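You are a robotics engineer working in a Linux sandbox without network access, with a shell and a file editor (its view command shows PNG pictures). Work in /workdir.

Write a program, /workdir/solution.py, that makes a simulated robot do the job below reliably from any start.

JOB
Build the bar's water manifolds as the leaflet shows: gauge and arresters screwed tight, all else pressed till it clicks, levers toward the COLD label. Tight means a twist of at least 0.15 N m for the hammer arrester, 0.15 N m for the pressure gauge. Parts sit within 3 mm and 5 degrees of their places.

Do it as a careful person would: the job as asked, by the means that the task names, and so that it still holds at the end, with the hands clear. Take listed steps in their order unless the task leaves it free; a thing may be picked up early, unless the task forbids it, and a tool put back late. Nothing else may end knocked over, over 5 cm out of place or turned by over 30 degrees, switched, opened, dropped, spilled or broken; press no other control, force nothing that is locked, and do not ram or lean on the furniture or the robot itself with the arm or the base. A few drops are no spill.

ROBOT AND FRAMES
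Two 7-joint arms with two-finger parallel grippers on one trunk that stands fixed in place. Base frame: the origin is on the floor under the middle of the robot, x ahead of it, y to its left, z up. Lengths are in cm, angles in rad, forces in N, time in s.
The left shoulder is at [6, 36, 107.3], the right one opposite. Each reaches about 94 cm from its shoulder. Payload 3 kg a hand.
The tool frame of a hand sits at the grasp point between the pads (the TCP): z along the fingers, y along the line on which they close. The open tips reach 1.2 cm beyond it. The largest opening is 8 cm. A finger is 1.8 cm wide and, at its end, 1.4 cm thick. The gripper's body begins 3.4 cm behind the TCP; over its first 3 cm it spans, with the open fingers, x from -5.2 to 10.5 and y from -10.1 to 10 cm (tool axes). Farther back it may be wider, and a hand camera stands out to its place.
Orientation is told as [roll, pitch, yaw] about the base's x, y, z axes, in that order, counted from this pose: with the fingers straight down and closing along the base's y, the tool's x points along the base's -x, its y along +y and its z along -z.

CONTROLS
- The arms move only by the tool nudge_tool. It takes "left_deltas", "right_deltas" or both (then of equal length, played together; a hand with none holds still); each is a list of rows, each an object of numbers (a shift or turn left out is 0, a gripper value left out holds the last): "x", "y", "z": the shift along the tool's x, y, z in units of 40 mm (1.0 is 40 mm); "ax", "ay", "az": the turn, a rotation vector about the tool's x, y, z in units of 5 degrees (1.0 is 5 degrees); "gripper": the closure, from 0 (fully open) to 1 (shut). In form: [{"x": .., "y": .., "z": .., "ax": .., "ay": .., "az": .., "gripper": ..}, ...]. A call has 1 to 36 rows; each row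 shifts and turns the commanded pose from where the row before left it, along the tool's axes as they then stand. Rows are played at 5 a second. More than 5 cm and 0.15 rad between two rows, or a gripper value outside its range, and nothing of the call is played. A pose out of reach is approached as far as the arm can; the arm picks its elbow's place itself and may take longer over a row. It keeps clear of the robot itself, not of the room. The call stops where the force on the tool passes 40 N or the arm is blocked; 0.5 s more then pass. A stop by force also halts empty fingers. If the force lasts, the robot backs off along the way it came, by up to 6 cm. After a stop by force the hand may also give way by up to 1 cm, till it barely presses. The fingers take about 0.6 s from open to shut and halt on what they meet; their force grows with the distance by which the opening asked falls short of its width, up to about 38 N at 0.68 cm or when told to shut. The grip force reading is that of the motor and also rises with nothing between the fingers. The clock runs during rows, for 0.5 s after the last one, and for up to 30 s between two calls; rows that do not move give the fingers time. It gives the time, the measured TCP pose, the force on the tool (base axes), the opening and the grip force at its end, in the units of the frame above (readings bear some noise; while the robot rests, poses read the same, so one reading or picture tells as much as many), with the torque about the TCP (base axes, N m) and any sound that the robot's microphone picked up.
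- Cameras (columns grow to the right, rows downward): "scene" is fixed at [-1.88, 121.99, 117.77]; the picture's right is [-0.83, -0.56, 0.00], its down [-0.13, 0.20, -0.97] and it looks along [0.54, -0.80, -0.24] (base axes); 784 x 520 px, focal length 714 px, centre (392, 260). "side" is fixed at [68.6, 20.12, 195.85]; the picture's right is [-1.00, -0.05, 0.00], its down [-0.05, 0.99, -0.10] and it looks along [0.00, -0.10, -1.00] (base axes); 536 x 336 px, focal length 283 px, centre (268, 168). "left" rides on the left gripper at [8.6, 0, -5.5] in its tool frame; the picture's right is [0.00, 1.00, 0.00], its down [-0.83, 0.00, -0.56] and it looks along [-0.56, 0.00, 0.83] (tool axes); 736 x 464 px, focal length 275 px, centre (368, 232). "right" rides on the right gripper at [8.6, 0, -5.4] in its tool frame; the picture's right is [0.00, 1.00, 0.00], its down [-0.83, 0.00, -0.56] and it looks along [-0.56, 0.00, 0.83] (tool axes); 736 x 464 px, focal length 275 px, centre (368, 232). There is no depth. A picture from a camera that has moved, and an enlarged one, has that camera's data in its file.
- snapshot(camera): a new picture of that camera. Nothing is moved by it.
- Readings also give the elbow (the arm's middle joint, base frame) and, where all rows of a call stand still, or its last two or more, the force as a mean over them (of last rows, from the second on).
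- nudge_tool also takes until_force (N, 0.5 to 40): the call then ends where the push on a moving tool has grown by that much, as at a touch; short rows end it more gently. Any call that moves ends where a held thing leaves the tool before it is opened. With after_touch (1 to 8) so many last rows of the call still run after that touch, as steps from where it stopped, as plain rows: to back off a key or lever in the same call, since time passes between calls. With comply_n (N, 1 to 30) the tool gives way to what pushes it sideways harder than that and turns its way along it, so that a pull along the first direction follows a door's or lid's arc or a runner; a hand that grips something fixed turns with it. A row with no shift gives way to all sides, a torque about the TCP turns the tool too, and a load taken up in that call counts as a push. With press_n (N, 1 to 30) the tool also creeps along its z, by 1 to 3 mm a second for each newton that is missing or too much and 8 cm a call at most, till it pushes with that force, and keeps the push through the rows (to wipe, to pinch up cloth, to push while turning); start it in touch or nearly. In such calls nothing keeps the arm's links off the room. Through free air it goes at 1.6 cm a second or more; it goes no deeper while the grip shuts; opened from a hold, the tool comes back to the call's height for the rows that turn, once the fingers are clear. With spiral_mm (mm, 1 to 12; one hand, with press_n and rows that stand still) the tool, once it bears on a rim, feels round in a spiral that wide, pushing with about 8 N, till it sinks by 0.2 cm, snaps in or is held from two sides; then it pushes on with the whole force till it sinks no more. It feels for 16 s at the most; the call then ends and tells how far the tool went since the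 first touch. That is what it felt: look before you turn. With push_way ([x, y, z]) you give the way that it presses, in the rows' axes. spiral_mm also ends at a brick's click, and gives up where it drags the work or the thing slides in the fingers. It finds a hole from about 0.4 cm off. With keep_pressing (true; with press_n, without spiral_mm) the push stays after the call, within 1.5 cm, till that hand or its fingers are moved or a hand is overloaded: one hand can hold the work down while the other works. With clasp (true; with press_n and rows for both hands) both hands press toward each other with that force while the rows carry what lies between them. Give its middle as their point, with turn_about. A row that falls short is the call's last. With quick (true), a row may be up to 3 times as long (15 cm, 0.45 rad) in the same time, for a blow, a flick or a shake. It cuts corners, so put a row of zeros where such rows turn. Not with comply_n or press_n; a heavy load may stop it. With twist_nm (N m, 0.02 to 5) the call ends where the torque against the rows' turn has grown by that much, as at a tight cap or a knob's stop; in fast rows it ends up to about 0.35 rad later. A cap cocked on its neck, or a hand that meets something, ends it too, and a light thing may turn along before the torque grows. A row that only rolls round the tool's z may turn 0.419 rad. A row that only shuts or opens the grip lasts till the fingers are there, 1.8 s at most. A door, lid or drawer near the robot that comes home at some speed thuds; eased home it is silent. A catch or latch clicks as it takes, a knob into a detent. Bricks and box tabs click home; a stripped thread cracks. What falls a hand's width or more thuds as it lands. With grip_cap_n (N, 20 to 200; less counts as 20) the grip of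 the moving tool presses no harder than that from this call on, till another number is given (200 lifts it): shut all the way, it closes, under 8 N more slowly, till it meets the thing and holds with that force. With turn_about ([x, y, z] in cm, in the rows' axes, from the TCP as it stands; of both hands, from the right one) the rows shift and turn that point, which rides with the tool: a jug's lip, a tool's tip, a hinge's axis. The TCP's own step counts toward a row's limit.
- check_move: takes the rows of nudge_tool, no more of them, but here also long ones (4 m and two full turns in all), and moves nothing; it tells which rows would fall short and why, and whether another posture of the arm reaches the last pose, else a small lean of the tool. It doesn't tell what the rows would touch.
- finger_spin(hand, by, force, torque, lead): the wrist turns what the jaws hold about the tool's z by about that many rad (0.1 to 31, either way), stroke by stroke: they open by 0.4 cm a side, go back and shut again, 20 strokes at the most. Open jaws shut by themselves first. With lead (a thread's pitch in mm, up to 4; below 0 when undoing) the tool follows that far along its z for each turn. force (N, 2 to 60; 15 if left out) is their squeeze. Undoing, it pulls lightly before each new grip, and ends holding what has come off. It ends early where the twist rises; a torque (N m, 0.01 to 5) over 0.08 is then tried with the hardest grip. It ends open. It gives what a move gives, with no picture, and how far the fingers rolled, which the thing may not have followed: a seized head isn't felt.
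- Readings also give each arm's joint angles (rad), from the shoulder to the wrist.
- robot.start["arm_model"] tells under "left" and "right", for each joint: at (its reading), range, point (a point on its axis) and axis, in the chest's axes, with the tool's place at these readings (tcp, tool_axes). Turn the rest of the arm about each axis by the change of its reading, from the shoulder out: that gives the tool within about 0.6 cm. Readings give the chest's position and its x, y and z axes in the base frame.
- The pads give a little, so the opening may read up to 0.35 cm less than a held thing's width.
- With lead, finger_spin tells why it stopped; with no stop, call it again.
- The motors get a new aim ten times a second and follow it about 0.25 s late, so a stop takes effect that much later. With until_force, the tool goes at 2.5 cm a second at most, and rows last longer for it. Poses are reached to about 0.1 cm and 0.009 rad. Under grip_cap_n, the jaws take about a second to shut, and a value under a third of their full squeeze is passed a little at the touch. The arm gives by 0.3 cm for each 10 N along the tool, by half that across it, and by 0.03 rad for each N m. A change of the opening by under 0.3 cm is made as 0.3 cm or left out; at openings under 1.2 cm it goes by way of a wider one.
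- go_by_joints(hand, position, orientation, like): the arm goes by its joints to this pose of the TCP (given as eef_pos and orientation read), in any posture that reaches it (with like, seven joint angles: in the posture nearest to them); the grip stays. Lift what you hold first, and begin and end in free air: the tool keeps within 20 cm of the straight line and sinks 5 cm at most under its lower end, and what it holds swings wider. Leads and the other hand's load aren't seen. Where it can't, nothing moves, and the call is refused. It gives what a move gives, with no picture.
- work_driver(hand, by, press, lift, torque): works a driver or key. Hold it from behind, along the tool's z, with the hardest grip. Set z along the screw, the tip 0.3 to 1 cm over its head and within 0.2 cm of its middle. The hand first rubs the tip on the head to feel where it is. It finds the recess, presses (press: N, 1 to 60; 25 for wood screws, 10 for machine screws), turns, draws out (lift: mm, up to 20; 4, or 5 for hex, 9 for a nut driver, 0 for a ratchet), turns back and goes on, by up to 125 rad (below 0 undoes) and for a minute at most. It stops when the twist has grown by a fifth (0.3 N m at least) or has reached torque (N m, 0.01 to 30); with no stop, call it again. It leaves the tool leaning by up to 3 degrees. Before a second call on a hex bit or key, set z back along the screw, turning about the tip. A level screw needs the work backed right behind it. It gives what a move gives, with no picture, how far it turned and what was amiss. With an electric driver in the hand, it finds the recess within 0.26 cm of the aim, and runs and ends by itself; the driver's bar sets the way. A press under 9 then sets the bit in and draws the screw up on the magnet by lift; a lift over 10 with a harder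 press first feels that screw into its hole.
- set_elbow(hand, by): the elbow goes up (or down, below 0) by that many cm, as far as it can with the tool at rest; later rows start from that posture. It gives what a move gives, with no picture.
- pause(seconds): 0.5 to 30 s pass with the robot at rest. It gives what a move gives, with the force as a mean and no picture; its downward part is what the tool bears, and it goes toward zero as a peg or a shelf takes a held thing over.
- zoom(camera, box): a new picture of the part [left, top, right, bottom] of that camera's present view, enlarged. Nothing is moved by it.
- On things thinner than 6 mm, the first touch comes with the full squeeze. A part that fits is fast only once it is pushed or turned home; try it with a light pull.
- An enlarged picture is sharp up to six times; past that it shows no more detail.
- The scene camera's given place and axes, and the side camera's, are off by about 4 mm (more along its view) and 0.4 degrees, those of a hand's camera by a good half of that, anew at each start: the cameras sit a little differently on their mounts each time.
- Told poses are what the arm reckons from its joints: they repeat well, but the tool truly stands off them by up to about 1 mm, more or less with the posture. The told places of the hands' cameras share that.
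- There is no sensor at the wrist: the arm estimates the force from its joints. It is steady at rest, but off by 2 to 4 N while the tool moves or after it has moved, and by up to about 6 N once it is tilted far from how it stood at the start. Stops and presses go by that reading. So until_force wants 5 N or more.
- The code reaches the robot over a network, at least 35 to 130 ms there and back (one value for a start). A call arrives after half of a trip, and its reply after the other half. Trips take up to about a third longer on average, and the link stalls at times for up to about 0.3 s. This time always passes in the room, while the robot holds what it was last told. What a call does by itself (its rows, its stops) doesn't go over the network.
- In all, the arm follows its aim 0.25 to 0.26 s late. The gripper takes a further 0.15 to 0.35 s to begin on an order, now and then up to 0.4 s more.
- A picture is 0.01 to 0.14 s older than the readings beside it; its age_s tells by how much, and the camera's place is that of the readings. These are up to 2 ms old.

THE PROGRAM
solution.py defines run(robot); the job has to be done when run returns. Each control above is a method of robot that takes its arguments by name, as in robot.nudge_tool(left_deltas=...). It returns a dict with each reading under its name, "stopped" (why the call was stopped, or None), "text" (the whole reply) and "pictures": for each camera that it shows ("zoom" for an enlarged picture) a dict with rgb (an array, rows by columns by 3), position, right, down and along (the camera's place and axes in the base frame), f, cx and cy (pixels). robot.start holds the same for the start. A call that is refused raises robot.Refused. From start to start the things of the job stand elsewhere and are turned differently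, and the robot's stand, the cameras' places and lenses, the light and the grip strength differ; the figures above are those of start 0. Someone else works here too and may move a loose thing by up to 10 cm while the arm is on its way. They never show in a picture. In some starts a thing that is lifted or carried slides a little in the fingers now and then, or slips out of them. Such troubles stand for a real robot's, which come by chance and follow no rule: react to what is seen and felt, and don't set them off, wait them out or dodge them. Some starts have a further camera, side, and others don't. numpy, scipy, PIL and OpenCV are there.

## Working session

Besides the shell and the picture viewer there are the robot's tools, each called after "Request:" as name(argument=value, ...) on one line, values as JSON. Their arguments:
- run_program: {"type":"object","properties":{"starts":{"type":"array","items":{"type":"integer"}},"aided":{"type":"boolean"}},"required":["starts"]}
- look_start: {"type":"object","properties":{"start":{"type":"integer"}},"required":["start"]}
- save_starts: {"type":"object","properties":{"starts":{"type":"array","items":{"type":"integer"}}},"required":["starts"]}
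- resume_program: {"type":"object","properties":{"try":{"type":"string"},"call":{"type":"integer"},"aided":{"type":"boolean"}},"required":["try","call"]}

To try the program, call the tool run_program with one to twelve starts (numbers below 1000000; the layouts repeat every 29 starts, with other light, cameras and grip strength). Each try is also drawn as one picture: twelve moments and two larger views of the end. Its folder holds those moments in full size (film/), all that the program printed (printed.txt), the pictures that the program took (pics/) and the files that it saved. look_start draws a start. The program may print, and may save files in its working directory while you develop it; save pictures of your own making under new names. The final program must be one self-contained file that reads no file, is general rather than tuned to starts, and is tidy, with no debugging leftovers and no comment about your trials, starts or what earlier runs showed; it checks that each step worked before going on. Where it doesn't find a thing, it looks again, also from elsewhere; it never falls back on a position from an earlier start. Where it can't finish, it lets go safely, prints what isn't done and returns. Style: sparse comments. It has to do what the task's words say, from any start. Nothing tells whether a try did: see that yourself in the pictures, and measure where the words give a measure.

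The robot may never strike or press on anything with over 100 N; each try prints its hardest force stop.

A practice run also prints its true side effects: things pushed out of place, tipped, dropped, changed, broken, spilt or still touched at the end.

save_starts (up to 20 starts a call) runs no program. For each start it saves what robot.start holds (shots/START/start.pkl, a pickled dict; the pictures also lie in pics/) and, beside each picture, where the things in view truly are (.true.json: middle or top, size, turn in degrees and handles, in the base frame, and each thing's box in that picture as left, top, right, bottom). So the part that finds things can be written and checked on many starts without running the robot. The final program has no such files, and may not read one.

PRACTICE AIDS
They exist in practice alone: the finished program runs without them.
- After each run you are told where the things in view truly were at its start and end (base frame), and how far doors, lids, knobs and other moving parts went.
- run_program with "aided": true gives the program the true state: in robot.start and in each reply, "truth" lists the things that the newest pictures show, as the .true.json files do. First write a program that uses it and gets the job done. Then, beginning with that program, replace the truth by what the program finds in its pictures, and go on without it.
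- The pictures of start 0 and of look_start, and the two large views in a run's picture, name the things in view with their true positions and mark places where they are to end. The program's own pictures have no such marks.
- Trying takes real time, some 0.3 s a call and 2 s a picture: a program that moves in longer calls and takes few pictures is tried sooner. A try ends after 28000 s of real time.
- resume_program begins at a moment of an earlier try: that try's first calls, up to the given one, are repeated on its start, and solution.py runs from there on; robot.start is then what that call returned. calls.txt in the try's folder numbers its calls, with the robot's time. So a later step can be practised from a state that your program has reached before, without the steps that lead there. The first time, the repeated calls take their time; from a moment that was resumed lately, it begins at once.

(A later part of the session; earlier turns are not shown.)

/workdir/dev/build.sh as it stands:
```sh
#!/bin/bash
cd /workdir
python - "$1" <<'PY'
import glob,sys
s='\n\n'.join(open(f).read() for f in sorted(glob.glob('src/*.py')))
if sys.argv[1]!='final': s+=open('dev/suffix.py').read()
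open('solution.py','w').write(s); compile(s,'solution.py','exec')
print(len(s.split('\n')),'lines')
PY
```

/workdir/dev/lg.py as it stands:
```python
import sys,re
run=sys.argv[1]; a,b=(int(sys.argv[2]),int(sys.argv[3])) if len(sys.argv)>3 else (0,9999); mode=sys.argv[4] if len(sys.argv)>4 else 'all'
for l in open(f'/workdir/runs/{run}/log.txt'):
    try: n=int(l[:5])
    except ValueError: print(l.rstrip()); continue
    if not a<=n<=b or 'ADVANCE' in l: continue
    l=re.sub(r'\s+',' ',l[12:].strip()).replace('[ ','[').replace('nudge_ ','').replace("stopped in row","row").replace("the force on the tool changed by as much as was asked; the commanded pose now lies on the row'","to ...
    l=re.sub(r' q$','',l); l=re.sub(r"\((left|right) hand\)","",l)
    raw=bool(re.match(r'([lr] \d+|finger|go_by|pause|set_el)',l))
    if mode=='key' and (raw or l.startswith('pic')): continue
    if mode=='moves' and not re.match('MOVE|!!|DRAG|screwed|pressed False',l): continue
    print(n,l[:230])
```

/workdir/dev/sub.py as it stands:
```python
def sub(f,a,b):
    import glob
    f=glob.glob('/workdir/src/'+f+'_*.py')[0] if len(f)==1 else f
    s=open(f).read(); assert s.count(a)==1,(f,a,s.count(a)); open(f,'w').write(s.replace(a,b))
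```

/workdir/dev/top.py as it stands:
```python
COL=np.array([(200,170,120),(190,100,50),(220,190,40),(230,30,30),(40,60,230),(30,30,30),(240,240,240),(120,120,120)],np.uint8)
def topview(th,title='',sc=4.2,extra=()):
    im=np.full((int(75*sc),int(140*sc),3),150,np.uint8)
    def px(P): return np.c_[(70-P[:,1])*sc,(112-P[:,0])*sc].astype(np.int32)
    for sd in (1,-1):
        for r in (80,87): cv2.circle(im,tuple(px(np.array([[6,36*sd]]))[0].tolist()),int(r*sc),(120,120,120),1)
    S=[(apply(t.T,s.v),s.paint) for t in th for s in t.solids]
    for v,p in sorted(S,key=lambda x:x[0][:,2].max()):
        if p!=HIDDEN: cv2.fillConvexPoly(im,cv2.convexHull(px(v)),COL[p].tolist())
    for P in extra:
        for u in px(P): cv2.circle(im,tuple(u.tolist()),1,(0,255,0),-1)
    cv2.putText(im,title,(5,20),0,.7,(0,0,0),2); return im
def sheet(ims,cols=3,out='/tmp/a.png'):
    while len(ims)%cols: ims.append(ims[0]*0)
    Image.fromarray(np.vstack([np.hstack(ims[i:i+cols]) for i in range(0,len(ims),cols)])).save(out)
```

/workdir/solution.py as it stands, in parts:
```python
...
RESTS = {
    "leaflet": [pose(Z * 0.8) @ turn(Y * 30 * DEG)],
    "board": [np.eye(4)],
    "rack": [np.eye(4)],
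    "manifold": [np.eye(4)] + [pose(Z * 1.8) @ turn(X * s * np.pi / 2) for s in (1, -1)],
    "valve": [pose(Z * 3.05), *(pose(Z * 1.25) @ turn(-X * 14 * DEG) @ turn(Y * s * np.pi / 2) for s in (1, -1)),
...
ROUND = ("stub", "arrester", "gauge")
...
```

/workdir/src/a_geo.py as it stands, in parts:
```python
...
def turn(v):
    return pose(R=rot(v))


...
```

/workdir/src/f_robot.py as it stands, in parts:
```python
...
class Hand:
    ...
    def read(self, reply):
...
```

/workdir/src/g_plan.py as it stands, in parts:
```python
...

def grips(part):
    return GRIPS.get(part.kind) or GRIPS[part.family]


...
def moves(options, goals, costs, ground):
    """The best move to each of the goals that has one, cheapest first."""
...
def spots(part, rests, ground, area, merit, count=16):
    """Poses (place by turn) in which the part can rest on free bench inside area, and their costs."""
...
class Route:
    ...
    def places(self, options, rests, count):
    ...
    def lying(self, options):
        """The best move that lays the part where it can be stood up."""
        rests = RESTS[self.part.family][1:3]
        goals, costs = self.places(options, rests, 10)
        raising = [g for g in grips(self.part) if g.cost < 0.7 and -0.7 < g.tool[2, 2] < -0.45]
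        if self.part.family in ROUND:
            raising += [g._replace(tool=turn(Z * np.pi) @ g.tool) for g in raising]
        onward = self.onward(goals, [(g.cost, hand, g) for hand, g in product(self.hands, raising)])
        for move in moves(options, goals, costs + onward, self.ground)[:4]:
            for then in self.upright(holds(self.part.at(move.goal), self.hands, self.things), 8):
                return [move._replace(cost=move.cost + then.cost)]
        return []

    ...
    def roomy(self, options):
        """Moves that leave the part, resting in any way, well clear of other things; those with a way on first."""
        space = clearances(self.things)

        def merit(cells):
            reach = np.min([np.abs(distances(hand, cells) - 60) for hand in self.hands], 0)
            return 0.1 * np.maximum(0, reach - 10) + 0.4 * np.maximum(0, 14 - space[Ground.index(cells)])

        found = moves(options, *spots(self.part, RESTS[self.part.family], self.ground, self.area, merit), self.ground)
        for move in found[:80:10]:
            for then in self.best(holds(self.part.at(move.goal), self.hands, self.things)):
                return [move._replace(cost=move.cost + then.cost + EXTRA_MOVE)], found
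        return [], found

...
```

```bash
cd /workdir; cat > /tmp/e.py <<'EOF'
exec(open('/workdir/dev/sub.py').read())
sub('g','''def grips(part):
''','''def layings(part):
    """The ways to lay the part on its side."""
    rests = RESTS[part.family][1:3]
    return [rests[0], rests[0] @ turn(Z * np.pi)] if part.family in ROUND else rests


def grips(part):
''')
sub('g','''        rests = RESTS[self.part.family][1:3]
        goals, costs = self.places(options, rests, 10)
''','''        goals, costs = self.places(options, layings(self.part), 10)
''')
sub('g','''        found = moves(options, *spots(self.part, RESTS[self.part.family], self.ground, self.area, merit), self.ground)
''','''        rests = RESTS[self.part.family][::3] + layings(self.part)
        found = moves(options, *spots(self.part, rests, self.ground, self.area, merit), self.ground)
''')
EOF
python /tmp/e.py; (python dev/t_sim.py 9 0 1 2 3 4 5 6 7 8 10 11 12 13 > /tmp/s1.txt 2>&1 &) ; python dev/t_sim.py 14 15 16 17 18 19 20 21 22 23 24 25 26 27 28 > /tmp/s2.txt 2>&1; sleep 5; cat /tmp/s1.txt /tmp/s2.txt
```

```text
9 moves 30 21s DONE | r:aa~-52 48>42 up 11.8, l:cv= 40>40 lay 11.8, l:hm 42>48 up 5.4, l:hm 12>12 FIT 0.7, r:aa 30>30 lay 6.9, DRAG [-8. -2.], r:aa 36>54 up 3.1, l:cv 42>48 up 3.5, l:hv 42>48 up 3.2, l:hv 42>48 up 3.4, l:cv 42>48 up 3.8, l:cv 0>0 lay 5.0, l:cv 42>48 up 3.7, l:hv 0>0 lay 6.7, l:hv 24>66 up 5.2, r:hs 12>12 FIT 0.3
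0 moves 29 16s DONE | l:hm 24>24 lay 10.6, l:hm 30>60 up 6.3, l:hm 24>24 FIT 1.5, r:aa 15>15 lay 4.7, DRAG [-14.   0.], r:aa 36>54 up 3.2, r:aa 24>66 up 4.4, l:cv 24>66 up 4.4, l:hv 42>48 up 3.4, l:cv 42>48 up 3.9, l:hv 42>48 up 3.6, l:hv 18>72 up 5.6, l:cv 36>36 lay 7.2, l:cv 36>54 up 4.1
1 moves 27 14s DONE | l:hm 42>48 up 4.4, l:hv 36>54 up 4.2, DRAG [-16.   0.], r:aa 42>48 up 2.5, r:aa 18>72 up 5.5, l:cv 42>48 up 4.4, l:cv 36>54 up 4.4, l:hv 42>48 up 3.6, l:hv 42>48 up 4.0, l:cv 0>0 lay 5.4, l:cv 36>54 up 4.0, r:hs 12>12 FIT 0.3, r:cs 12>12 FIT 0.3, r:hs 12>12 FIT 1.1
2 moves 28 17s DONE | l:hv 24>66 up 5.5, l:hm 30>60 up 6.6, r:aa 36>54 up 3.6, r:aa 15>15 lay 5.1, r:aa 36>54 up 2.9, l:cv 18>72 up 5.0, l:hv 36>54 up 4.9, r:cv 42>48 up 3.9, l:cv 18>72 up 5.8, l:hv 0>0 lay 5.4, l:hv 42>48 up 4.3
3 moves 28 17s DONE | r:hv= 30>30 lay 9.2, l:hm 30>60 up 5.7, r:aa 42>48 up 3.4, r:aa 30>60 up 4.5, l:cv 42>48 up 3.4, l:cv 42>48 up 3.9, l:hv 42>48 up 3.5, r:hv 42>48 up 3.4, l:hv 24>66 up 6.8, l:cv 0>0 lay 5.0, l:cv 42>48 up 3.8, r:cs 12>12 FIT 0.3, r:hs 12>12 FIT 0.5
4 moves 29 18s DONE | l:hm 0>0 lay 5.8, l:hm 42>48 up 3.8, l:hm 12>12 FIT 0.6, l:aa 42>48 up 3.4, l:hv 18>18 lay 6.4, DRAG [-10.   2.], r:aa 42>48 up 3.1, l:hv 30>60 up 4.2, l:cv 0>0 lay 5.0, l:hv 30>60 up 4.4, l:hv 36>54 up 4.0, l:cv 36>54 up 3.2, l:cv 42>48 up 3.3, l:cv 42>48 up 3.7
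5 moves 27 16s DONE | l:hm 42>48 up 6.2, l:hm 12>12 FIT 0.7, l:cv 42>48 up 3.5, DRAG [-18.   0.], r:aa 30>60 up 3.8, r:aa/ 15>15 lay 7.2, r:aa 36>54 up 2.8, l:cv 42>48 up 4.2, l:hv 24>66 up 4.8, l:hv 42>48 up 3.6, l:cv 24>66 up 5.0, l:hv 42>48 up 5.1
6 moves 28 17s DONE | l:hm 24>66 up 6.6, DRAG [-6.  2.], r:aa 42>48 up 3.0, r:aa/ 21>21 lay 7.6, r:aa 36>54 up 2.9, l:cv 42>48 up 3.3, l:cv 42>48 up 3.8, l:hv 42>48 up 3.1, l:hv 42>48 up 3.9, l:cv 36>54 up 3.9, l:hv= 0>0 lay 6.1, r:hv 30>60 up 4.7
7 moves 27 17s DONE | r:aa~-52 48>42 up 14.3, r:aa/ 25>70 up 9.3, l:hm 30>60 up 5.9, l:cv 0>0 lay 8.6, DRAG [-8.  2.], l:hv 30>60 up 4.6, r:hv 36>54 up 4.5, l:cv 42>48 up 2.9, r:hv 42>48 up 5.1, l:cv 18>72 up 5.9, l:cv 18>72 up 6.9
8 moves 29 18s DONE | l:hm 24>66 up 5.2, l:aa 30>30 lay 5.2, DRAG [-20.  -2.], r:aa 42>48 up 2.6, r:aa 36>54 up 2.7, l:hv 18>72 up 5.0, l:cv 42>48 up 3.1, l:cv 42>48 up 4.1, l:cv 18>72 up 5.9, l:hv 18>72 up 6.3, l:hv 36>36 lay 7.4, l:hv 36>54 up 4.0, r:hs 12>12 FIT 0.3, r:cs 12>12 FIT 0.3, r:cs 12>12 FIT 0.4, r:hs 24>24 up 1.7
10 moves 28 17s DONE | l:cm 12>12 FIT 0.1, l:hm 0>0 lay 6.7, l:hm 30>60 up 4.8, l:cv 36>54 up 5.6, DRAG [-10.  -2.], r:aa 36>54 up 2.9, r:aa 42>48 up 3.8, l:cv 30>60 up 4.5, l:hv 0>0 lay 4.6, l:hv 36>54 up 4.0, l:hv 42>48 up 3.3, l:hv 42>48 up 4.4, l:cv 42>48 up 3.7
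11 moves 27 14s DONE | l:hv= 30>30 lay 10.2, DRAG [-12.   0.], r:aa 36>54 up 3.2, l:aa 24>66 up 5.5, l:cv 36>54 up 3.4, l:hv 42>48 up 3.4, l:hv 42>48 up 3.6, l:cv 42>48 up 3.3, l:hv 30>60 up 4.9, l:cv 18>18 lay 6.3, l:cv 30>60 up 4.5, r:cs 12>12 FIT 0.3, r:hs 12>12 FIT 0.3, r:hs 12>12 FIT 0.6
12 moves 30 22s DONE | l:hm 24>66 up 7.3, r:aa 0>0 lay 4.0, r:aa 42>48 up 2.6, r:aa 20>20 lay 8.2, r:aa 36>54 up 3.4, r:hv 36>54 up 4.7, r:cv 42>48 up 3.9, l:cv 42>48 up 4.0, l:cv 18>72 up 5.5, l:hv 0>0 lay 7.0, l:hv 18>72 up 5.7, l:hv 18>18 lay 12.5, l:hv 18>72 up 7.4, r:hs 12>12 FIT 0.4
13 moves 28 14s DONE | l:hm 30>60 up 4.4, l:hm 12>12 FIT 0.6, r:cv 36>54 up 4.1, l:hv 42>48 up 3.2, DRAG [-12.   0.], r:aa 24>66 up 4.4, r:aa 30>30 lay 5.9, r:aa 36>54 up 3.1, l:cv 36>54 up 4.2, l:hv 42>48 up 3.2, l:hv 42>48 up 4.0, l:cv 18>18 lay 6.5, l:cv 30>60 up 4.8, r:hs 12>12 FIT 0.3, r:cs 12>12 FIT 0.3
14 moves 33 30s DONE | r:aa/ 13>13 lay 8.4, l:cv= 30>30 lay 9.3, l:hv= 20>20 lay 7.2, l:hm 12>12 lay 8.3, l:hm 42>48 up 5.0, l:hm 12>12 FIT 0.6, r:hv 42>48 up 3.6, l:hv= 0>0 lay 7.7, DRAG [-14.   2.], r:aa 0>0 lay 4.8, r:aa 30>60 up 3.6, r:hs 0>0 up 1.5, r:aa~-52 44>46 up 14.7, l:hv 30>60 up 4.2, l:cv 24>66 up 4.4, l:cv 18>72 up 5.4, l:cv 42>48 up 3.4, l:hv 42>48 up 3.5
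15 moves 29 21s DONE | l:hm 12>12 lay 9.1, l:hm 36>54 up 5.3, l:hm 24>24 FIT 1.1, DRAG [-10.  -2.], l:aa 42>48 up 3.0, l:aa 36>54 up 3.5, l:hv 36>54 up 3.7, l:cv 30>60 up 4.8, l:hv 36>54 up 3.9, l:cv 42>48 up 3.5, l:hv 0>0 lay 5.2, l:hv 36>54 up 3.7, l:cv= 20>20 lay 5.7, l:cv 42>48 up 3.7, r:hs 12>12 FIT 0.3
16 moves 30 23s DONE | l:hv/ 18>18 lay 10.2, r:cm 12>12 FIT 0.5, l:hm 42>48 up 3.8, DRAG [-6.  0.], r:aa 18>72 up 4.7, r:aa 15>15 lay 5.5, r:aa 36>54 up 4.2, l:hv 36>54 up 3.9, l:cv 36>54 up 3.5, l:hv 18>72 up 5.4, l:hv 36>54 up 3.9, l:cv= 0>0 lay 5.9, l:cv 30>60 up 4.3, l:cv 0>0 lay 9.4, l:cv 18>72 up 8.0
17 moves 28 15s DONE | r:cm 12>12 FIT 0.5, l:hm 36>54 up 7.5, r:hm 24>24 FIT 1.2, DRAG [-12.  -2.], r:aa 24>66 up 4.5, r:aa 36>54 up 2.9, l:cv 30>60 up 4.5, l:cv 36>54 up 4.6, l:hv 30>60 up 5.0, l:cv 30>60 up 6.1, l:hv 42>48 up 4.7, l:hv 24>66 up 6.5, r:hs 12>12 FIT 0.3, r:cs 12>12 FIT 1.8, r:hs 12>12 FIT 2.2, r:cs 24>24 up 2.1, r:hs 36>36 up 2.9
18 moves 30 19s DONE | l:hm 24>24 lay 10.5, l:hm 30>60 up 6.0, l:hm 24>24 FIT 1.1, DRAG [-4. -2.], r:aa 42>48 up 2.6, r:hs 0>0 up 1.7, r:aa 24>24 lay 6.5, r:aa 30>60 up 3.5, r:hv 42>48 up 3.5, l:hv 42>48 up 3.5, l:cv 36>54 up 3.5, l:cv 42>48 up 3.9, l:hv 0>0 lay 5.2, l:hv 36>54 up 4.9, r:cv 36>54 up 4.2
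19 moves 28 16s DONE | r:hv 30>60 up 5.9, l:hm 30>60 up 4.4, l:hv 24>66 up 4.8, DRAG [-8. -2.], r:aa 0>0 lay 3.5, r:aa 36>54 up 2.8, r:aa 0>0 lay 4.0, r:aa 36>54 up 2.8, l:cv 42>48 up 3.4, l:cv 42>48 up 3.5, l:cv 36>54 up 4.3, l:hv 24>66 up 5.1, r:hs 12>12 FIT 0.3
20 moves 31 32s DONE | r:aa~-20/ 41>41 lay 10.8, l:hm 48>42 up 8.1, l:hm 24>24 FIT 1.8, l:cv 18>72 up 5.8, DRAG [-18.   0.], r:aa 30>60 up 4.1, r:aa 42>48 up 2.8, l:hv 30>60 up 4.1, l:hv 18>72 up 5.3, l:hv 0>0 lay 5.3, l:hv 36>54 up 3.9, l:cv 0>0 lay 5.8, l:cv 36>54 up 4.5, l:cv 0>0 lay 6.5, l:cv 24>66 up 5.0, r:hs 12>12 FIT 0.3, r:cs 12>12 FIT 0.3, r:hs 12>12 FIT 0.5, r:hs 24>24 up 2.3
21 moves 31 18s DONE | l:hm 30>30 lay 10.6, l:hm 42>48 up 3.9, r:gg 0>0 up 1.5, r:aa 0>0 lay 4.0, DRAG [-14.  -2.], r:aa 42>48 up 2.6, r:aa 30>60 up 3.7, l:cv 24>66 up 4.5, l:hv 42>48 up 3.3, l:hv 42>48 up 3.6, l:cv 36>54 up 4.6, l:hv 0>0 lay 6.0, l:hv 24>66 up 4.8, l:cv 18>18 lay 6.7, l:cv 24>66 up 5.0
22 moves 29 18s DONE | l:hm 24>24 lay 8.5, r:aa 48>42 up 9.7, l:hm 42>48 up 3.6, DRAG [-4.  0.], r:aa 18>72 up 5.8, l:cv 42>48 up 3.2, r:hv 42>48 up 4.5, l:hv 30>60 up 4.8, l:cv 36>54 up 4.2, l:cv= 0>0 lay 8.8, l:cv 18>72 up 6.8, l:hv 18>18 lay 9.1, l:hv 18>72 up 7.2
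23 moves 31 18s DONE | l:gg 24>24 up 2.9, l:hm 0>0 lay 8.3, r:hm 36>54 up 4.9, DRAG [-10.   0.], r:aa 0>0 lay 3.5, r:aa 36>54 up 2.8, r:aa nan>0 lay 5.4, r:aa 30>60 up 3.5, l:cv 30>60 up 4.4, l:cv 36>54 up 4.3, l:cv 42>48 up 3.5, l:hv 36>54 up 3.5, l:hv 42>48 up 3.7, l:hv 10>10 lay 7.2, l:hv 30>60 up 4.5
24 moves 27 14s DONE | l:hm 42>48 up 5.8, r:aa 36>54 up 3.1, r:aa 42>48 up 2.6, l:hv 30>60 up 4.2, l:cv 36>54 up 3.6, l:hv 42>48 up 3.4, r:hv 42>48 up 4.5, l:cv 36>54 up 4.3, l:cv 0>0 lay 7.0, l:cv 18>72 up 5.7
25 moves 27 16s DONE | l:hm 36>54 up 4.3, l:hv 42>48 up 3.3, DRAG [-14.   0.], l:aa 36>54 up 3.3, r:aa 30>60 up 3.6, l:cv 30>60 up 4.4, l:cv 42>48 up 4.9, l:hv 42>48 up 3.7, l:cv 0>0 lay 5.5, l:hv 42>48 up 4.0, l:cv 36>54 up 3.9
26 moves 29 16s DONE | l:hm 12>12 lay 8.3, r:hm 42>48 up 4.4, l:hm 12>12 FIT 0.8, r:aa nan>0 lay 4.0, DRAG [-20.   2.], DRAG [ 0. -6.], l:aa 42>48 up 2.9, r:aa 42>48 up 2.6, r:gg 24>24 up 2.2, l:cv 30>60 up 4.0, l:hv 24>66 up 4.6, l:cv 42>48 up 3.6, l:cv 24>66 up 4.9, l:hv 42>48 up 3.5, l:hv 36>54 up 4.6
27 moves 28 19s DONE | l:cv 18>72 up 5.3, l:hm 48>42 up 6.0, r:aa 42>48 up 2.7, l:aa 36>54 up 3.6, l:hv 42>48 up 3.2, l:hv 36>54 up 4.4, l:cv 0>0 lay 4.8, l:cv 42>48 up 3.6, l:cv 36>54 up 3.9, r:hv 0>0 lay 5.9, r:hv 36>54 up 3.9
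28 moves 29 20s DONE | l:hm 30>60 up 5.4, l:hm 12>12 FIT 1.5, l:cv 42>48 up 3.9, l:cv 18>72 up 5.6, DRAG [-16.   2.], r:gg 0>0 FIT 3.6, r:aa 42>48 up 2.8, r:aa 15>15 lay 5.6, r:aa 30>60 up 3.5, l:hv 24>66 up 5.2, l:cv 18>72 up 5.6, l:hv 0>0 lay 5.6, l:hv 30>60 up 4.3, l:hv 0>0 lay 7.9, l:hv 18>72 up 6.5
```

```bash
cd /workdir; python dev/why.py runs/023_start6/state_386.pkl 2>&1 | tail -12; dev/build.sh; ls dev/survey_only 2>&1
```

```text
1748 lines
ls: cannot access 'dev/survey_only': No such file or directory
```

Request:
run_program(starts=[5,7,9,20], aided=true)

```text
start 5: the program ran to its end; ended at 1260 s after 443 calls; force stops 0; side effects: none; picture: runs/025_start5/film.png
truly, at the start (base frame, cm): manifold board middle [73.6, 9.8, 75.3], turned -85.0 degrees; hot manifold middle [89.5, 47.1, 75.8], turned -14.0 degrees; hot valve middle [61.9, 37.0, 75.1], turned 121.0 degrees; pipe stub middle [79.3, -15.8, 79.0], turned -77.0 degrees; hot valve middle [91.9, 30.2, 75.1], turned -137.0 degrees; pipe stub middle [74.8, -23.0, 79.0], turned -77.0 degrees; hot valve middle [70.4, 44.3, 75.1], turned 82.0 degrees; pipe stub middle [82.0, -27.5, 79.0], turned -77.0 degrees; hammer arrester middle [64.5, -33.8, 75.3], turned -136.0 degrees; cold manifold middle [58.3, 6.8, 77.3], turned -96.0 degrees; cold valve middle [50.6, 27.7, 75.1], turned 64.0 degrees; pipe stub middle [73.5, -17.2, 79.0], turned -77.0 degrees; cold valve middle [61.7, 44.7, 75.1], turned -53.0 degrees; pipe stub middle [80.7, -21.7, 79.0], turned -77.0 degrees; cold valve middle [56.2, 59.9, 75.1], turned -114.0 degrees; pipe stub middle [76.2, -28.9, 79.0], turned -77.0 degrees
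truly, at the end (base frame, cm): manifold board middle [55.9, 10.0, 75.3], turned -81.0 degrees; hot manifold middle [60.3, 7.4, 79.1], turned -81.0 degrees; hot valve middle [59.2, 10.5, 83.4], turned -80.0 degrees; pipe stub middle [60.7, 5.2, 88.6], turned -81.0 degrees; hot valve middle [60.0, 5.1, 83.4], turned -80.0 degrees; pipe stub middle [59.9, 10.6, 88.6], turned -82.0 degrees; hot valve middle [58.4, 16.0, 83.4], turned -81.0 degrees; pipe stub middle [59.1, 16.1, 88.6], turned -82.0 degrees; hammer arrester middle [53.7, -2.6, 84.5], turned 29.0 degrees; cold manifold middle [51.9, 9.4, 79.1], turned -81.0 degrees; cold valve middle [50.5, 14.8, 83.4], turned -83.0 degrees; pipe stub middle [51.1, 14.9, 88.6], turned -81.0 degrees; cold valve middle [51.3, 9.3, 83.4], turned -81.0 degrees; pipe stub middle [52.7, 4.0, 88.6], turned -82.0 degrees; cold valve middle [52.1, 3.9, 83.4], turned -80.0 degrees; pipe stub middle [51.9, 9.4, 88.6], turned -81.0 degrees
441: Both manifolds are built.
calls 441 clock 1260 real 1114 cpu 40

start 7: the program ran to its end; ended at 1364 s after 478 calls; force stops 1, the hardest at 42 N; side effects: none; picture: runs/025_start7/film.png
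truly, at the start (base frame, cm): manifold board middle [72.2, -3.7, 75.3], turned -90.0 degrees; hot manifold middle [83.5, 24.5, 75.8], turned 175.0 degrees; hot valve middle [64.5, 24.2, 75.1], turned 138.0 degrees; pipe stub middle [76.0, -29.6, 79.0], turned -80.0 degrees; hot valve middle [49.8, 23.6, 75.1], turned -74.0 degrees; pipe stub middle [71.1, -36.6, 79.0], turned -80.0 degrees; hot valve middle [50.1, 30.2, 75.1], turned -102.0 degrees; pipe stub middle [78.1, -41.4, 79.0], turned -80.0 degrees; hammer arrester middle [86.5, -26.1, 75.3], turned 103.0 degrees; cold manifold middle [54.8, -9.3, 77.3], turned 86.0 degrees; cold valve middle [53.5, 10.1, 75.1], turned 85.0 degrees; pipe stub middle [70.1, -30.7, 79.0], turned -80.0 degrees; cold valve middle [50.1, 43.4, 75.1], turned -59.0 degrees; pipe stub middle [77.0, -35.5, 79.0], turned -80.0 degrees; cold valve middle [61.5, 36.6, 75.1], turned 143.0 degrees; pipe stub middle [72.2, -42.5, 79.0], turned -80.0 degrees
truly, at the end (base frame, cm): manifold board middle [64.8, -1.8, 75.3], turned -92.0 degrees; hot manifold middle [68.7, -5.2, 79.1], turned -92.0 degrees; hot valve middle [68.4, 3.6, 83.4], turned -93.0 degrees; pipe stub middle [68.9, -1.9, 88.6], turned -77.0 degrees; hot valve middle [68.2, -1.9, 83.4], turned -92.0 degrees; pipe stub middle [69.0, 3.6, 88.6], turned -77.0 degrees; hot valve middle [68.0, -7.4, 83.4], turned -92.0 degrees; pipe stub middle [68.7, -7.5, 88.6], turned -77.0 degrees; hammer arrester middle [68.4, -14.2, 84.5], turned -57.0 degrees; cold manifold middle [60.8, -1.7, 79.1], turned -92.0 degrees; cold valve middle [60.0, -7.2, 83.4], turned -91.0 degrees; pipe stub middle [60.7, -7.2, 88.6], turned -77.0 degrees; cold valve middle [60.2, -1.7,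 83.4], turned -91.0 degrees; pipe stub middle [60.9, -1.7, 88.6], turned -77.0 degrees; cold valve middle [60.4, 3.8, 83.4], turned -91.0 degrees; pipe stub middle [61.1, 3.8, 88.6], turned -47.0 degrees
71: the cold manifold has to go the other way round
164: the gauge has been moved
180: the arrester has been moved
182: the arrester has been moved
184: the arrester is not where it was
190: the arrester is not where it was
476: Both manifolds are built.
calls 476 clock 1364 real 1172 cpu 49

start 9: the program ran to its end; ended at 2359 s after 906 calls; force stops 0; side effects: wm cold can on the floor; picture: runs/025_start9/film.png
truly, at the start (base frame, cm): manifold board middle [70.0, 5.0, 75.3], turned -90.0 degrees; hot manifold middle [93.3, 44.2, 75.8], turned -47.0 degrees; hot valve middle [67.6, 54.9, 75.1], turned -171.0 degrees; pipe stub middle [78.5, -24.2, 79.0], turned -53.0 degrees; hot valve middle [62.1, 42.4, 75.1], turned 81.0 degrees; pipe stub middle [77.4, -32.6, 79.0], turned -53.0 degrees; hot valve middle [47.6, 12.9, 75.1], turned 102.0 degrees; pipe stub middle [85.8, -33.7, 79.0], turned -53.0 degrees; hammer arrester middle [86.7, -5.5, 75.3], turned -86.0 degrees; cold manifold middle [51.9, -7.5, 77.3], turned 69.0 degrees; cold valve middle [86.6, 9.3, 75.1], turned 142.0 degrees; pipe stub middle [73.8, -27.8, 79.0], turned -53.0 degrees; cold valve middle [55.6, 50.5, 75.1], turned -135.0 degrees; pipe stub middle [82.2, -28.9, 79.0], turned -53.0 degrees; cold valve middle [75.8, 30.5, 75.1], turned -156.0 degrees; pipe stub middle [81.0, -37.3, 79.0], turned -53.0 degrees
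truly, at the end (base frame, cm): manifold board middle [62.6, 3.4, 75.3], turned -84.0 degrees; hot manifold middle [66.9, 0.6, 79.1], turned -84.0 degrees; hot valve middle [67.6, 54.9, 75.1], turned -171.0 degrees; pipe stub middle [78.5, -24.2, 79.0], turned -53.0 degrees; hot valve middle [62.1, 42.4, 75.1], turned 81.0 degrees; pipe stub middle [77.4, -32.6, 79.0], turned -53.0 degrees; hot valve middle [47.6, 12.9, 75.1], turned 102.0 degrees; pipe stub middle [85.8, -33.7, 79.0], turned -53.0 degrees; hammer arrester middle [67.8, -8.3, 84.5], turned 164.0 degrees; cold manifold middle [58.6, 3.0, 79.1], turned -84.0 degrees; cold valve middle [58.2, 30.3, 75.1], turned 60.0 degrees; pipe stub middle [73.8, -27.8, 79.0], turned -53.0 degrees; cold valve middle [55.6, 50.5, 75.1], turned -135.0 degrees; pipe stub middle [82.2, -28.9, 79.0], turned -53.0 degrees; cold valve middle [75.8, 30.5, 75.1], turned -156.0 degrees; pipe stub middle [81.0, -37.3, 79.0], turned -53.0 degrees
74: the cold manifold has to go the other way round
102: the hot manifold slipped out of the left hand
163: the arrester slipped out of the right hand
339: the arrester did not get tight
340: the arrester slipped out of the right hand
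367: the arrester is nowhere to be seen
395: the arrester is nowhere to be seen
426: the arrester is nowhere to be seen
454: the arrester is nowhere to be seen
486: the arrester is nowhere to be seen
514: the arrester is nowhere to be seen
545: the arrester is nowhere to be seen
573: the arrester is nowhere to be seen
904: Not fitted: 1 x arrester, 3 x cold valve, 3 x cold stub, 3 x hot valve, 3 x hot stub
calls 904 clock 2358 real 1697 cpu 140

start 20: the program ran to its end; ended at 1290 s after 445 calls; force stops 0; side effects: none; picture: runs/025_start20/film.png
truly, at the start (base frame, cm): manifold board middle [82.6, 15.5, 75.3], turned -85.0 degrees; hot manifold middle [91.3, 48.9, 75.8], turned -136.0 degrees; hot valve middle [75.3, 52.5, 75.1], turned -133.0 degrees; pipe stub middle [83.9, -12.2, 79.0], turned -111.0 degrees; hot valve middle [70.3, 42.5, 75.1], turned -148.0 degrees; pipe stub middle [76.2, -15.7, 79.0], turned -111.0 degrees; hot valve middle [62.4, 47.0, 75.1], turned 48.0 degrees; pipe stub middle [79.7, -23.4, 79.0], turned -111.0 degrees; hammer arrester middle [60.6, -23.9, 75.3], turned -122.0 degrees; cold manifold middle [67.7, 11.9, 77.3], turned -90.0 degrees; cold valve middle [60.6, 29.2, 75.1], turned 180.0 degrees; pipe stub middle [78.3, -10.1, 79.0], turned -111.0 degrees; cold valve middle [61.4, 37.6, 75.1], turned -53.0 degrees; pipe stub middle [81.8, -17.8, 79.0], turned -111.0 degrees; cold valve middle [74.3, 63.7, 75.1], turned 136.0 degrees; pipe stub middle [74.1, -21.3, 79.0], turned -111.0 degrees
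truly, at the end (base frame, cm): manifold board middle [61.8, 7.3, 75.3], turned -84.0 degrees; hot manifold middle [66.1, 4.6, 79.1], turned -84.0 degrees; hot valve middle [64.6, 13.2, 83.4], turned -83.0 degrees; pipe stub middle [65.3, 13.3, 88.6], turned -114.0 degrees; hot valve middle [65.1, 7.7, 83.4], turned -85.0 degrees; pipe stub middle [65.8, 7.8, 88.6], turned -114.0 degrees; hot valve middle [65.7, 2.2, 83.4], turned -83.0 degrees; pipe stub middle [66.4, 2.3, 88.6], turned -114.0 degrees; hammer arrester middle [59.1, -5.2, 84.5], turned -53.0 degrees; cold manifold middle [57.8, 6.9, 79.1], turned -84.0 degrees; cold valve middle [56.6, 12.3, 83.4], turned -82.0 degrees; pipe stub middle [57.8, 7.0, 88.6], turned -114.0 degrees; cold valve middle [57.2, 6.9, 83.4], turned -85.0 degrees; pipe stub middle [58.4, 1.5, 88.6], turned -114.0 degrees; cold valve middle [57.8, 1.4, 83.4], turned -86.0 degrees; pipe stub middle [57.2, 12.4, 88.6], turned -114.0 degrees
443: Both manifolds are built.
calls 443 clock 1289 real 1107 cpu 53
```

```bash
cd /workdir; python dev/lg.py 025_start9 130 345 all | cut -c1-260 | grep -v "pic " | head -150
```

```text
130 l 10 {uf: 6} [74.15, -0.43, 81.42] F [0.0, -1.4, -1.5] w 1.57 q [0.17 1.02 0.47 1.3 -0.69 0.79 -2.28] STOP row 10 : touchs line, as far along as t
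130 lower: height 0.13
130 entered: height 0.13 off [-0.02 -0.11]
131 l 5 {'press_n': 16, 'push_way': [-0.2, -0.0, 0.98]} [74.17, -0.44, 81.4] F [-3.5, -0.3, 12.7] w 1.57
132 l 5 {'press_n': 22, 'push_way': [-0.2, -0.0, 0.98]} [74.19, -0.48, 81.38] F [-7.1, 1.6, 19.0] w 1.57
133 l 5 {'press_n': 28, 'push_way': [-0.21, -0.0, 0.98]} [74.15, -0.43, 81.28] F [-10.7, 3.7, 24.6] w 1.57 q HEARD snap
133 pressed True height -0.00
134 l 1 [74.16, -0.43, 81.29] F [-1.3, -1.2, 1.0] w 3.09
135 l 3 [74.15, -0.26, 83.64] F [-1.9, -0.3, -0.6] w 3.09
135 MOVE right arrester [67.69 -16.85 75.28] -> [62.2 -51.02 75.28] lean 30>30 skew 0 cost 6.9
136 l 29 [35.79, 65.83, 108.0] F [-0.4, -2.2, 0.2] w 8.0 q [-0.87 -0.39 0.08 2.45 0.04 1.08 -0.81]
137 r 32 [66.51, -17.13, 81.84] F [2.2, 2.0, 1.4] w 8.0 q [0.36 0.62 -0.2 2.1 -0.92 -0.17 -2.23]
138 locate arrester [1.14] [67.86 -16.85 75.28] moved [0.17 -0.02 0. ] 0.2 TRUE [-12.01 -9.19 2.82] tilt 0/90
139 r 4 [66.57, -17.25, 80.68] F [1.9, 3.1, 0.6] w 3.99
140 r 11 {uf: 9} [66.75, -17.24, 75.69] F [1.3, 2.1, 1.7] w 3.99 q [0.48 0.81 -0.33 2.02 -0.86 -0.28 -2.2 ]
141 r 1 [66.76, -17.24, 75.69] F [1.3, 1.9, 1.6] w 2.52
142 r 4 [66.65, -17.26, 79.17] F [1.6, 1.9, -0.9] w 2.52
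143 r 16 [64.91, -50.25, 78.66] F [2.2, 2.6, -0.6] w 2.52 q [-0.89 0.77 0.45 2.12 -1.02 -0.1 -2.98]
144 in hand 0.71x140 [-0.15 0.03 -0.04] [0.04 0.01 -0.43] TRUE [-10.22 23.86 -0.11] tilt 0/90
145 r 7 {uf: 10} [64.86, -50.29, 76.33] F [2.6, 3.4, -0.1] w 2.52
146 r 7 {uf: 5} [64.88, -50.38, 75.62] F [2.4, 1.5, 1.8] w 2.52 q STOP row 7 : touchs line, as far along as t
146 lower: height -0.12
147 r 1 [64.85, -50.26, 75.67] F [1.6, 1.1, 0.6] w 4.01
148 r 3 [64.87, -50.36, 79.66] F [1.9, 1.6, 0.0] w 4.01
148 DRAG [-8. -2. 0.]
149 r 18 [66.35, 5.15, 86.36] F [1.5, 1.6, -0.1] w 8.0 q [0.1 0.95 0.7 1.38 -0.65 1.04 -2.23]
150 locate board [1.21] [70.11 4.53 76.13] moved [0.14 -0.1 0. ] 0.1 TRUE [-0.17 0.07 0.05] tilt 0/0
151 r 4 [66.08, 4.89, 85.14] F [1.1, 0.5, -0.6] w 3.02
152 r 9 {uf: 9} [66.17, 5.03, 81.12] F [0.7, -0.2, 0.9] w 3.02 q [0.12 1.02 0.65 1.37 -0.68 0.97 -2.21]
153 r 1 [66.16, 5.01, 81.1] F [1.0, -0.8, 0.6] w 1.57
154 r 10 [58.33, 2.96, 80.98] F [5.2, 1.3, 0.9] w 1.57 q [0.03 0.84 0.68 1.76 -0.7 0.81 -2.08]
155 r 1 [58.17, 3.01, 81.14] F [1.4, 0.5, 0.8] w 3.07
156 r 5 [58.17, 2.99, 88.12] F [0.9, 0.5, -0.2] w 3.07
157 locate board [0.59, 1.09, 0.5, 0.31] [62.53 2.91 76.13] moved [0.47 0.42 0.01] 6.1 TRUE [-0.14 0.07 0.05] tilt 0/0
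157 MOVE right arrester [55.84 -26.09 77.93] -> [59.95 -9.13 80.4 ] lean 0>0 skew 0 cost 0.0
158 r 10 [55.63, -26.15, 85.52] F [0.8, 2.6, 0.1] w 8.0 q [-0.46 0.32 0.62 2.37 -0.35 0.54 -1.66]
159 locate arrester [0.73] [56.09 -26.1 77.93] moved [0.25 -0.01 0. ] 0.0 TRUE [-0.09 0.1 0. ] tilt 0/0
160 r 4 [55.9, -26.08, 84.56] F [0.5, 0.6, 1.7] w 3.99
161 r 9 {uf: 9} [56.05, -26.12, 80.68] F [0.2, -0.2, 0.7] w 3.99 q [-0.39 0.46 0.53 2.33 -0.52 0.47 -1.52]
162 r 1 [56.03, -26.13, 80.68] F [0.4, -0.3, 0.8] w 2.54
163 r 4 [56.03, -26.08, 84.07] F [1.5, 1.4, 0.7] w 0.0 q STOP row 4 : the held thing left the tool; the commanded pose is now the measured one
163 !! the arrester slipped out of the right hand
164 r 1 [56.04, -26.08, 84.05] F [1.5, 1.4, 0.6] w 1.49
165 r 3 [56.09, -26.16, 88.1] F [0.2, 1.7, -1.0] w 1.49
166 r 6 [62.35, -29.61, 91.65] F [1.4, 1.4, -0.5] w 8.0
168 r 18 [49.61, -29.77, 91.6] F [1.1, 0.4, 0.0] w 8.0 q [-0.47 -0.06 0.62 2.59 0.06 0.6 -0.42]
169 locate arrester [1.16, 0.33, 0.47] [61.98 -25.85 75.28] moved [1.97 0.36 1.27] 90.5 TRUE [-0.04 0.16 0.02] tilt 90/90
169 MOVE right gauge [56.67 -34.89 76.25] -> [57.37 15.13 80.4 ] lean 0>0 skew 0 cost 0.0
170 r 7 [56.53, -34.83, 81.9] F [0.4, 0.9, 1.9] w 8.0
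171 locate gauge [1.09] [56.69 -34.98 76.25] moved [0.02 -0.09 0. ] 0.0 TRUE none
172 r 4 [56.57, -34.9, 80.95] F [1.8, 1.0, 2.2] w 6.01
173 r 9 {uf: 9} [56.7, -34.92, 76.96] F [1.5, 0.7, 1.2] w 6.01 q [-0.44 0.53 0.39 2.31 -0.53 0.38 -0.62]
174 r 1 [56.69, -34.92, 76.95] F [1.4, 0.7, 1.2] w 4.56
175 r 4 [56.67, -34.94, 80.39] F [1.2, 0.0, 0.0] w 4.56
176 r 17 [57.33, 15.12, 86.01] F [1.6, 0.4, 0.1] w 4.56 q [0.38 0.88 0.53 1.42 -0.49 0.98 0.14]
177 in hand 0.57x116 0.53x110 0.56x110 0.39x103 [0.09 0.03 0.03] [-0.08 -0.12 0.04] TRUE none
177 locate board [1.16] [62.48 2.84 76.13] moved [-0.05 -0.07 0. ] 0.0 TRUE [-0.09 0.15 0.05] tilt 0/0
178 r 4 {uf: 10} [57.35, 15.19, 85.19] F [0.8, 1.8, 0.5] w 4.56
179 r 13 {uf: 6} [57.32, 15.15, 84.13] F [1.3, 1.2, 2.0] w 4.54 q [0.4 0.91 0.52 1.41 -0.5 0.96 0.15] STOP row 7 : touchs line, as far along as t
179 lower: height 0.81
179 entered: height 0.81 off [-0.08 0.02]
180 finger r 0 {'by': 31, 'force': 25, 'torque': 0.3, 'lead': 1.75} [57.37, 15.16, 83.79] F [0.8, 0.1, 0.9] w 6.93 q {'fingers rolled': 17.802, 'strokes': 7}
181 finger r 0 {'by': 31, 'force': 25, 'torque': 0.3, 'lead': 1.75} [57.37, 15.16, 83.78] F [0.8, 0.5, 2.0] w 6.85 q {'fingers rolled': 7.418, 'strokes': 5} STOP the twist at the wrist rose to the torque asked for
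181 screwed height 0.45
182 r 1 [57.37, 15.16, 83.78] F [0.8, 0.6, 2.0] w 8.0
183 r 3 [57.4, 15.16, 87.72] F [-1.6, 1.2, 0.5] w 8.0
183 MOVE right arrester [61.98 -25.85 75.28] -> [58.2 -39.02 75.28] lean 0>0 skew 0 cost 3.8
184 r 19 [64.76, -25.91, 80.44] F [0.5, -0.3, 0.4] w 8.0 q [0.14 0.56 0.02 2.03 -0.03 0.55 0.21]
185 locate arrester [1.23] [61.92 -25.82 75.28] moved [-0.06 0.04 0. ] 0.1 TRUE [0.02 0.13 0.02] tilt 90/90
186 r 4 [64.53, -25.92, 79.49] F [1.2, 0.0, 2.6] w 3.99
187 r 9 {uf: 9} [64.59, -25.94, 75.43] F [1.3, 0.3, 2.8] w 3.99 q [0.15 0.67 0.02 2.01 -0.03 0.46 0.23]
188 r 1 [64.59, -25.95, 75.43] F [0.9, 0.1, 2.8] w 2.48
189 r 4 [64.56, -25.94, 78.89] F [0.3, 0.5, -0.2] w 2.48
190 r 10 [64.57, -37.32, 78.42] F [1.2, 0.1, 0.5] w 2.48 q [-0.06 0.59 0.03 2.06 -0.04 0.49 -0.24]
191 in hand 0.83x190 [0.03 0. -0. ] [-0.03 0.01 0.62] TRUE [0.07 0.05 0.02] tilt 90/90
192 r 7 {uf: 10} [64.63, -37.21, 75.98] F [0.0, 1.8, 0.9] w 2.48
193 r 7 {uf: 5} [64.65, -37.21, 75.43] F [0.3, 1.2, 2.1] w 2.48 q STOP row 7 : touchs line, as far along as t
193 lower: height 0.02
194 r 1 [64.65, -37.2, 75.43] F [0.2, 1.7, 2.0] w 3.97
195 r 3 [64.62, -37.24, 79.36] F [-0.1, 0.1, 1.0] w 3.97
195 MOVE right arrester [62.06 -37.94 75.28] -> [56. -32. 74.] lean 36>54 skew 0 cost 3.4
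196 r 7 [64.51, -37.27, 80.75] F [-1.5, -0.1, 1.6] w 7.98
197 locate arrester [1.26] [62.05 -37.91 75.28] moved [-0.01 0.03 0. ] 0.1 TRUE [-0.01 0.07 0.02] tilt 90/90
198 r 4 [64.66, -37.19, 79.64] F [-1.6, -0.8, 0.0] w 3.97
199 r 9 {uf: 9} [64.64, -37.19, 75.69] F [-0.2, 0.3, 3.0] w 3.97 q [0.04 0.94 -0.02 1.42 -0.13 1.39 -0.18]
200 r 1 [64.65, -37.2, 75.68] F [0.0, 0.2, 3.2] w 2.48
201 r 4 [64.73, -37.2, 79.15] F [-1.2, -1.1, -1.1] w 2.48
202 r 30 [56.48, -32.05, 83.61] F [-1.6, -0.1, 0.3] w 2.48 q [-0.43 0.87 0.52 1.57 -0.08 1.7 -2.72]
203 in hand 0.68x142 [0.06 0. -0.02] [-0.17 0.02 0.74] TRUE [0.02 0.02 0.01] tilt 0/1
204 r 7 {uf: 10} [56.23, -32.15, 81.36] F [0.3, -1.3, 1.2] w 2.48
205 r 7 {uf: 5} [56.33, -32.18, 80.7] F [-1.0, -1.5, 2.5] w 2.48 q STOP row 6 : touchs line, as far along as t
205 lower: height 0.06
206 r 1 [56.33, -32.18, 80.71] F [-0.9, -1.4, 2.7] w 3.99
207 r 3 [56.33, -32.14, 84.68] F [-1.3, -1.4, -0.1] w 3.99
207 MOVE right arrester [55.93 -32.07 77.93] -> [67.85 -8.36 80.4 ] lean 0>0 skew 0 cost 0.0
208 r 34 [55.92, -32.1, 85.58] F [0.5, 0.9, 1.5] w 7.98 q [0.03 0.24 0.04 2.4 -0.02 0.49 0.62]
209 locate arrester [0.92] [56.03 -32. 77.93] moved [0.1 0.08 0. ] 0.0 TRUE [0.07 -0. 0. ] tilt 0/0
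210 r 4 [56.05, -32.06, 84.59] F [1.4, 0.1, 1.9] w 3.99
211 r 9 {uf: 9} [56.0, -32.02, 80.55] F [-0.1, -0.2, 1.7] w 3.99 q [0.04 0.37 0.04 2.38 -0.04 0.39 0.64]
212 r 1 [56.0, -31.99, 80.68] F [-0.2, -0.1, 1.1] w 2.52
213 r 4 [55.99, -32.02, 84.14] F [1.4, -0.3, -1.1] w 2.52
214 r 13 [68.0, -8.42, 89.86] F [-1.1, 0.1, -0.3] w 2.52 q [0.3 0.59 0.14 1.69 -0.1 0.86 0.91]
215 in hand 0.50x104 0.65x104 0.67x106 0.22x118 [0.05 -0. 0.04] [-0.38 -1.44 0.05] TRUE [0.09 -0.04 -0.04] tilt 0/2
215 locate board [1.11] [62.29 3.41 76.38] moved [0.01 0.09 0. ] 0.2 TRUE [-0. 0.05 0.05] tilt 0/0
216 r 4 {uf: 10} [67.82, -8.38, 88.82] F [2.1, 0.4, 0.3] w 2.52
217 r 13 {uf: 6} [67.87, -8.34, 87.81] F [0.1, 0.4, 2.3] w 2.52 q [0.29 0.63 0.14 1.67 -0.09 0.87 0.89] STOP row 8 : touchs line, as far along as t
217 lower: height 0.77
217 entered: height 0.77 off [-0.02 -0.02]
218 finger r 0 {'by': 31, 'force': 25, 'torque': 0.3, 'lead': 1.75} [67.88, -8.25, 87.42] F [-0.3, 0.5, 0.1] w 3.93 q {'fingers rolled': 17.104, 'strokes': 6}
219 finger r 0 {'by': 31, 'force': 25, 'torque': 0.3, 'lead': 1.75} [67.78, -8.45, 87.36] F [0.8, -0.2, 0.4] w 4.03 q {'fingers rolled': 7.802, 'strokes': 5} STOP the twist at the wrist rose to the torque asked for
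219 screwed height 0.32
220 r 1 [67.78, -8.45, 87.37] F [0.9, -0.3, 0.4] w 5.52
221 r 3 [67.8, -8.42, 91.39] F [2.4, -0.8, 1.4] w 5.52
221 MOVE right arrester [65.81 -50.05 75.28] -> [64. -40. 74.] lean 36>54 skew 0 cost 3.0
222 r 16 [68.41, -49.36, 80.74] F [-0.9, 1.2, 0.2] w 8.0 q [-0.07 1.01 -0.1 1.16 -0.16 1.56 -0.36]
223 locate arrester [1.24] [65.78 -49.84 75.28] moved [-0.02 0.18 0. ] 0.5 TRUE [1.97 41.5 9.22] tilt 0/90
224 r 4 [68.35, -49.08, 79.77] F [-1.2, -0.5, 1.4] w 3.99
225 r 9 {uf: 9} [68.38, -49.11, 75.7] F [-0.6, -0.8, 1.9] w 3.99 q [-0.07 1.1 -0.09 1.12 -0.16 1.5 -0.35]
226 r 1 [68.38, -49.1, 75.69] F [-0.6, -0.7, 1.8] w 2.48
227 r 4 [68.41, -49.09, 79.16] F [-1.1, -0.5, -1.1] w 2.48
228 r 26 [64.39, -40.27, 83.61] F [-0.3, -1.4, 1.2] w 2.48 q [-0.56 1.02 0.48 1.28 0.12 1.7 -2.51]
229 in hand 0.70x143 [0.09 0.01 -0.01] [-0.07 0.02 0.22] TRUE [3.69 31.67 3.5 ] tilt 0/1
230 r 7 {uf: 10} [64.15, -40.33, 81.37] F [-0.8, -2.8, 2.7] w 2.48
231 r 7 {uf: 5} [64.19, -40.31, 80.76] F [-0.5, -1.9, 2.9] w 2.48 q STOP row 7 : touchs line, as far along as t
231 lower: height 0.10
232 r 1 [64.18, -40.3, 80.75] F [0.2, -2.0, 2.8] w 3.99
233 r 3 [64.18, -40.38, 84.73] F [-1.2, -2.2, 1.5] w 3.99
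233 MOVE right arrester [63.94 -40.03 77.93] -> [59.86 -9.1 80.4 ] lean 0>0 skew 0 cost 0.1
234 r 36 [63.98, -40.07, 88.22] F [0.6, 0.9, 0.9] w 7.98 q [0.2 0.38 -0.27 2.1 0.16 0.68 1.4 ]
235 r 2 [63.91, -40.06, 85.65] F [0.4, -0.4, 1.3] w 7.98
236 locate arrester [1.11] [64.01 -40.34 77.93] moved [0.06 -0.3 0. ] 0.0 TRUE [3.89 32.04 6.4 ] tilt 0/0
237 r 4 [63.99, -40.43, 84.58] F [-0.1, 0.9, 2.0] w 3.99
238 r 9 {uf: 9} [64.01, -40.35, 80.65] F [-0.5, 0.3, 1.7] w 3.99 q [0.16 0.54 -0.22 2.08 0.23 0.54 1.34]
239 r 1 [64.0, -40.35, 80.65] F [-0.7, 0.2, 1.7] w 2.54
240 r 4 [64.0, -40.4, 84.1] F [0.9, -0.4, -0.7] w 2.54
241 r 15 [59.75, -9.08, 89.77] F [0.1, 0.5, 0.1] w 2.54 q [0.54 0.39 -0.08 2.02 0.04 0.73 1.64]
242 in hand 0.60x104 0.62x103 0.75x108 [0.55 0.01 -0.07] [0.11 -8.02 0.2 ] TRUE [8.22 0.49 -2.82] tilt 0/8
242 locate board [1.1] [62.52 2.88 76.69] moved [0.01 -0.08 0. ] 0.2 TRUE [-0.02 0.03 0.05] tilt 0/0
243 r 3 [60.16, -9.73, 89.62] F [0.7, -0.2, 1.6] w 2.54
244 in hand 0.76x105 [-0.01 0. -0. ] [-0.21 -0. -0.16] TRUE [7.88 0.83 -2.74] tilt 0/0
244 locate board [1.15] [62.54 2.89 76.69] moved [0.02 0.01 0. ] 0.0 TRUE [-0.04 0.02 0.05] tilt 0/0
245 r 4 {uf: 10} [60.02, -9.82, 88.67] F [1.2, -0.1, 1.4] w 2.54
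246 r 13 {uf: 6} [60.05, -9.83, 88.37] F [1.1, 0.5, 2.7] w 2.54 q [0.43 0.41 -0.01 2.03 0.22 0.71 1.46] STOP row 5 : touchs line, as far along as t
246 lower: height 1.52
247 r 3 {'press_n': 9, 'spiral_mm': 4, 'push_way': [-0.14, 0.0, 0.99]} [60.19, -10.1, 87.84] F [1.4, 0.4, 2.5] w 2.54 q {'the right tool went since the first touch': [0.13, -0.27, -0.55]} STOP row 3 : it sank and bears again, or is he
248 r 2 [60.2, -10.1, 90.34] F [1.7, -0.1, -1.1] w 2.54
249 r 2 [60.18, -9.69, 89.63] F [0.1, -0.2, 1.0] w 2.54
250 in hand 0.73x103 [-0.02 0.02 0.01] [0.46 -0.03 0.35] TRUE [7.78 0.73 -2.74] tilt 0/1
250 locate board [1.14] [62.49 2.88 76.69] moved [-0.05 -0.01 0. ] 0.0 TRUE [0.01 0.04 0.05] tilt 0/0
251 r 4 {uf: 10} [59.96, -9.77, 88.67] F [-0.1, -0.5, 0.8] w 2.54
```

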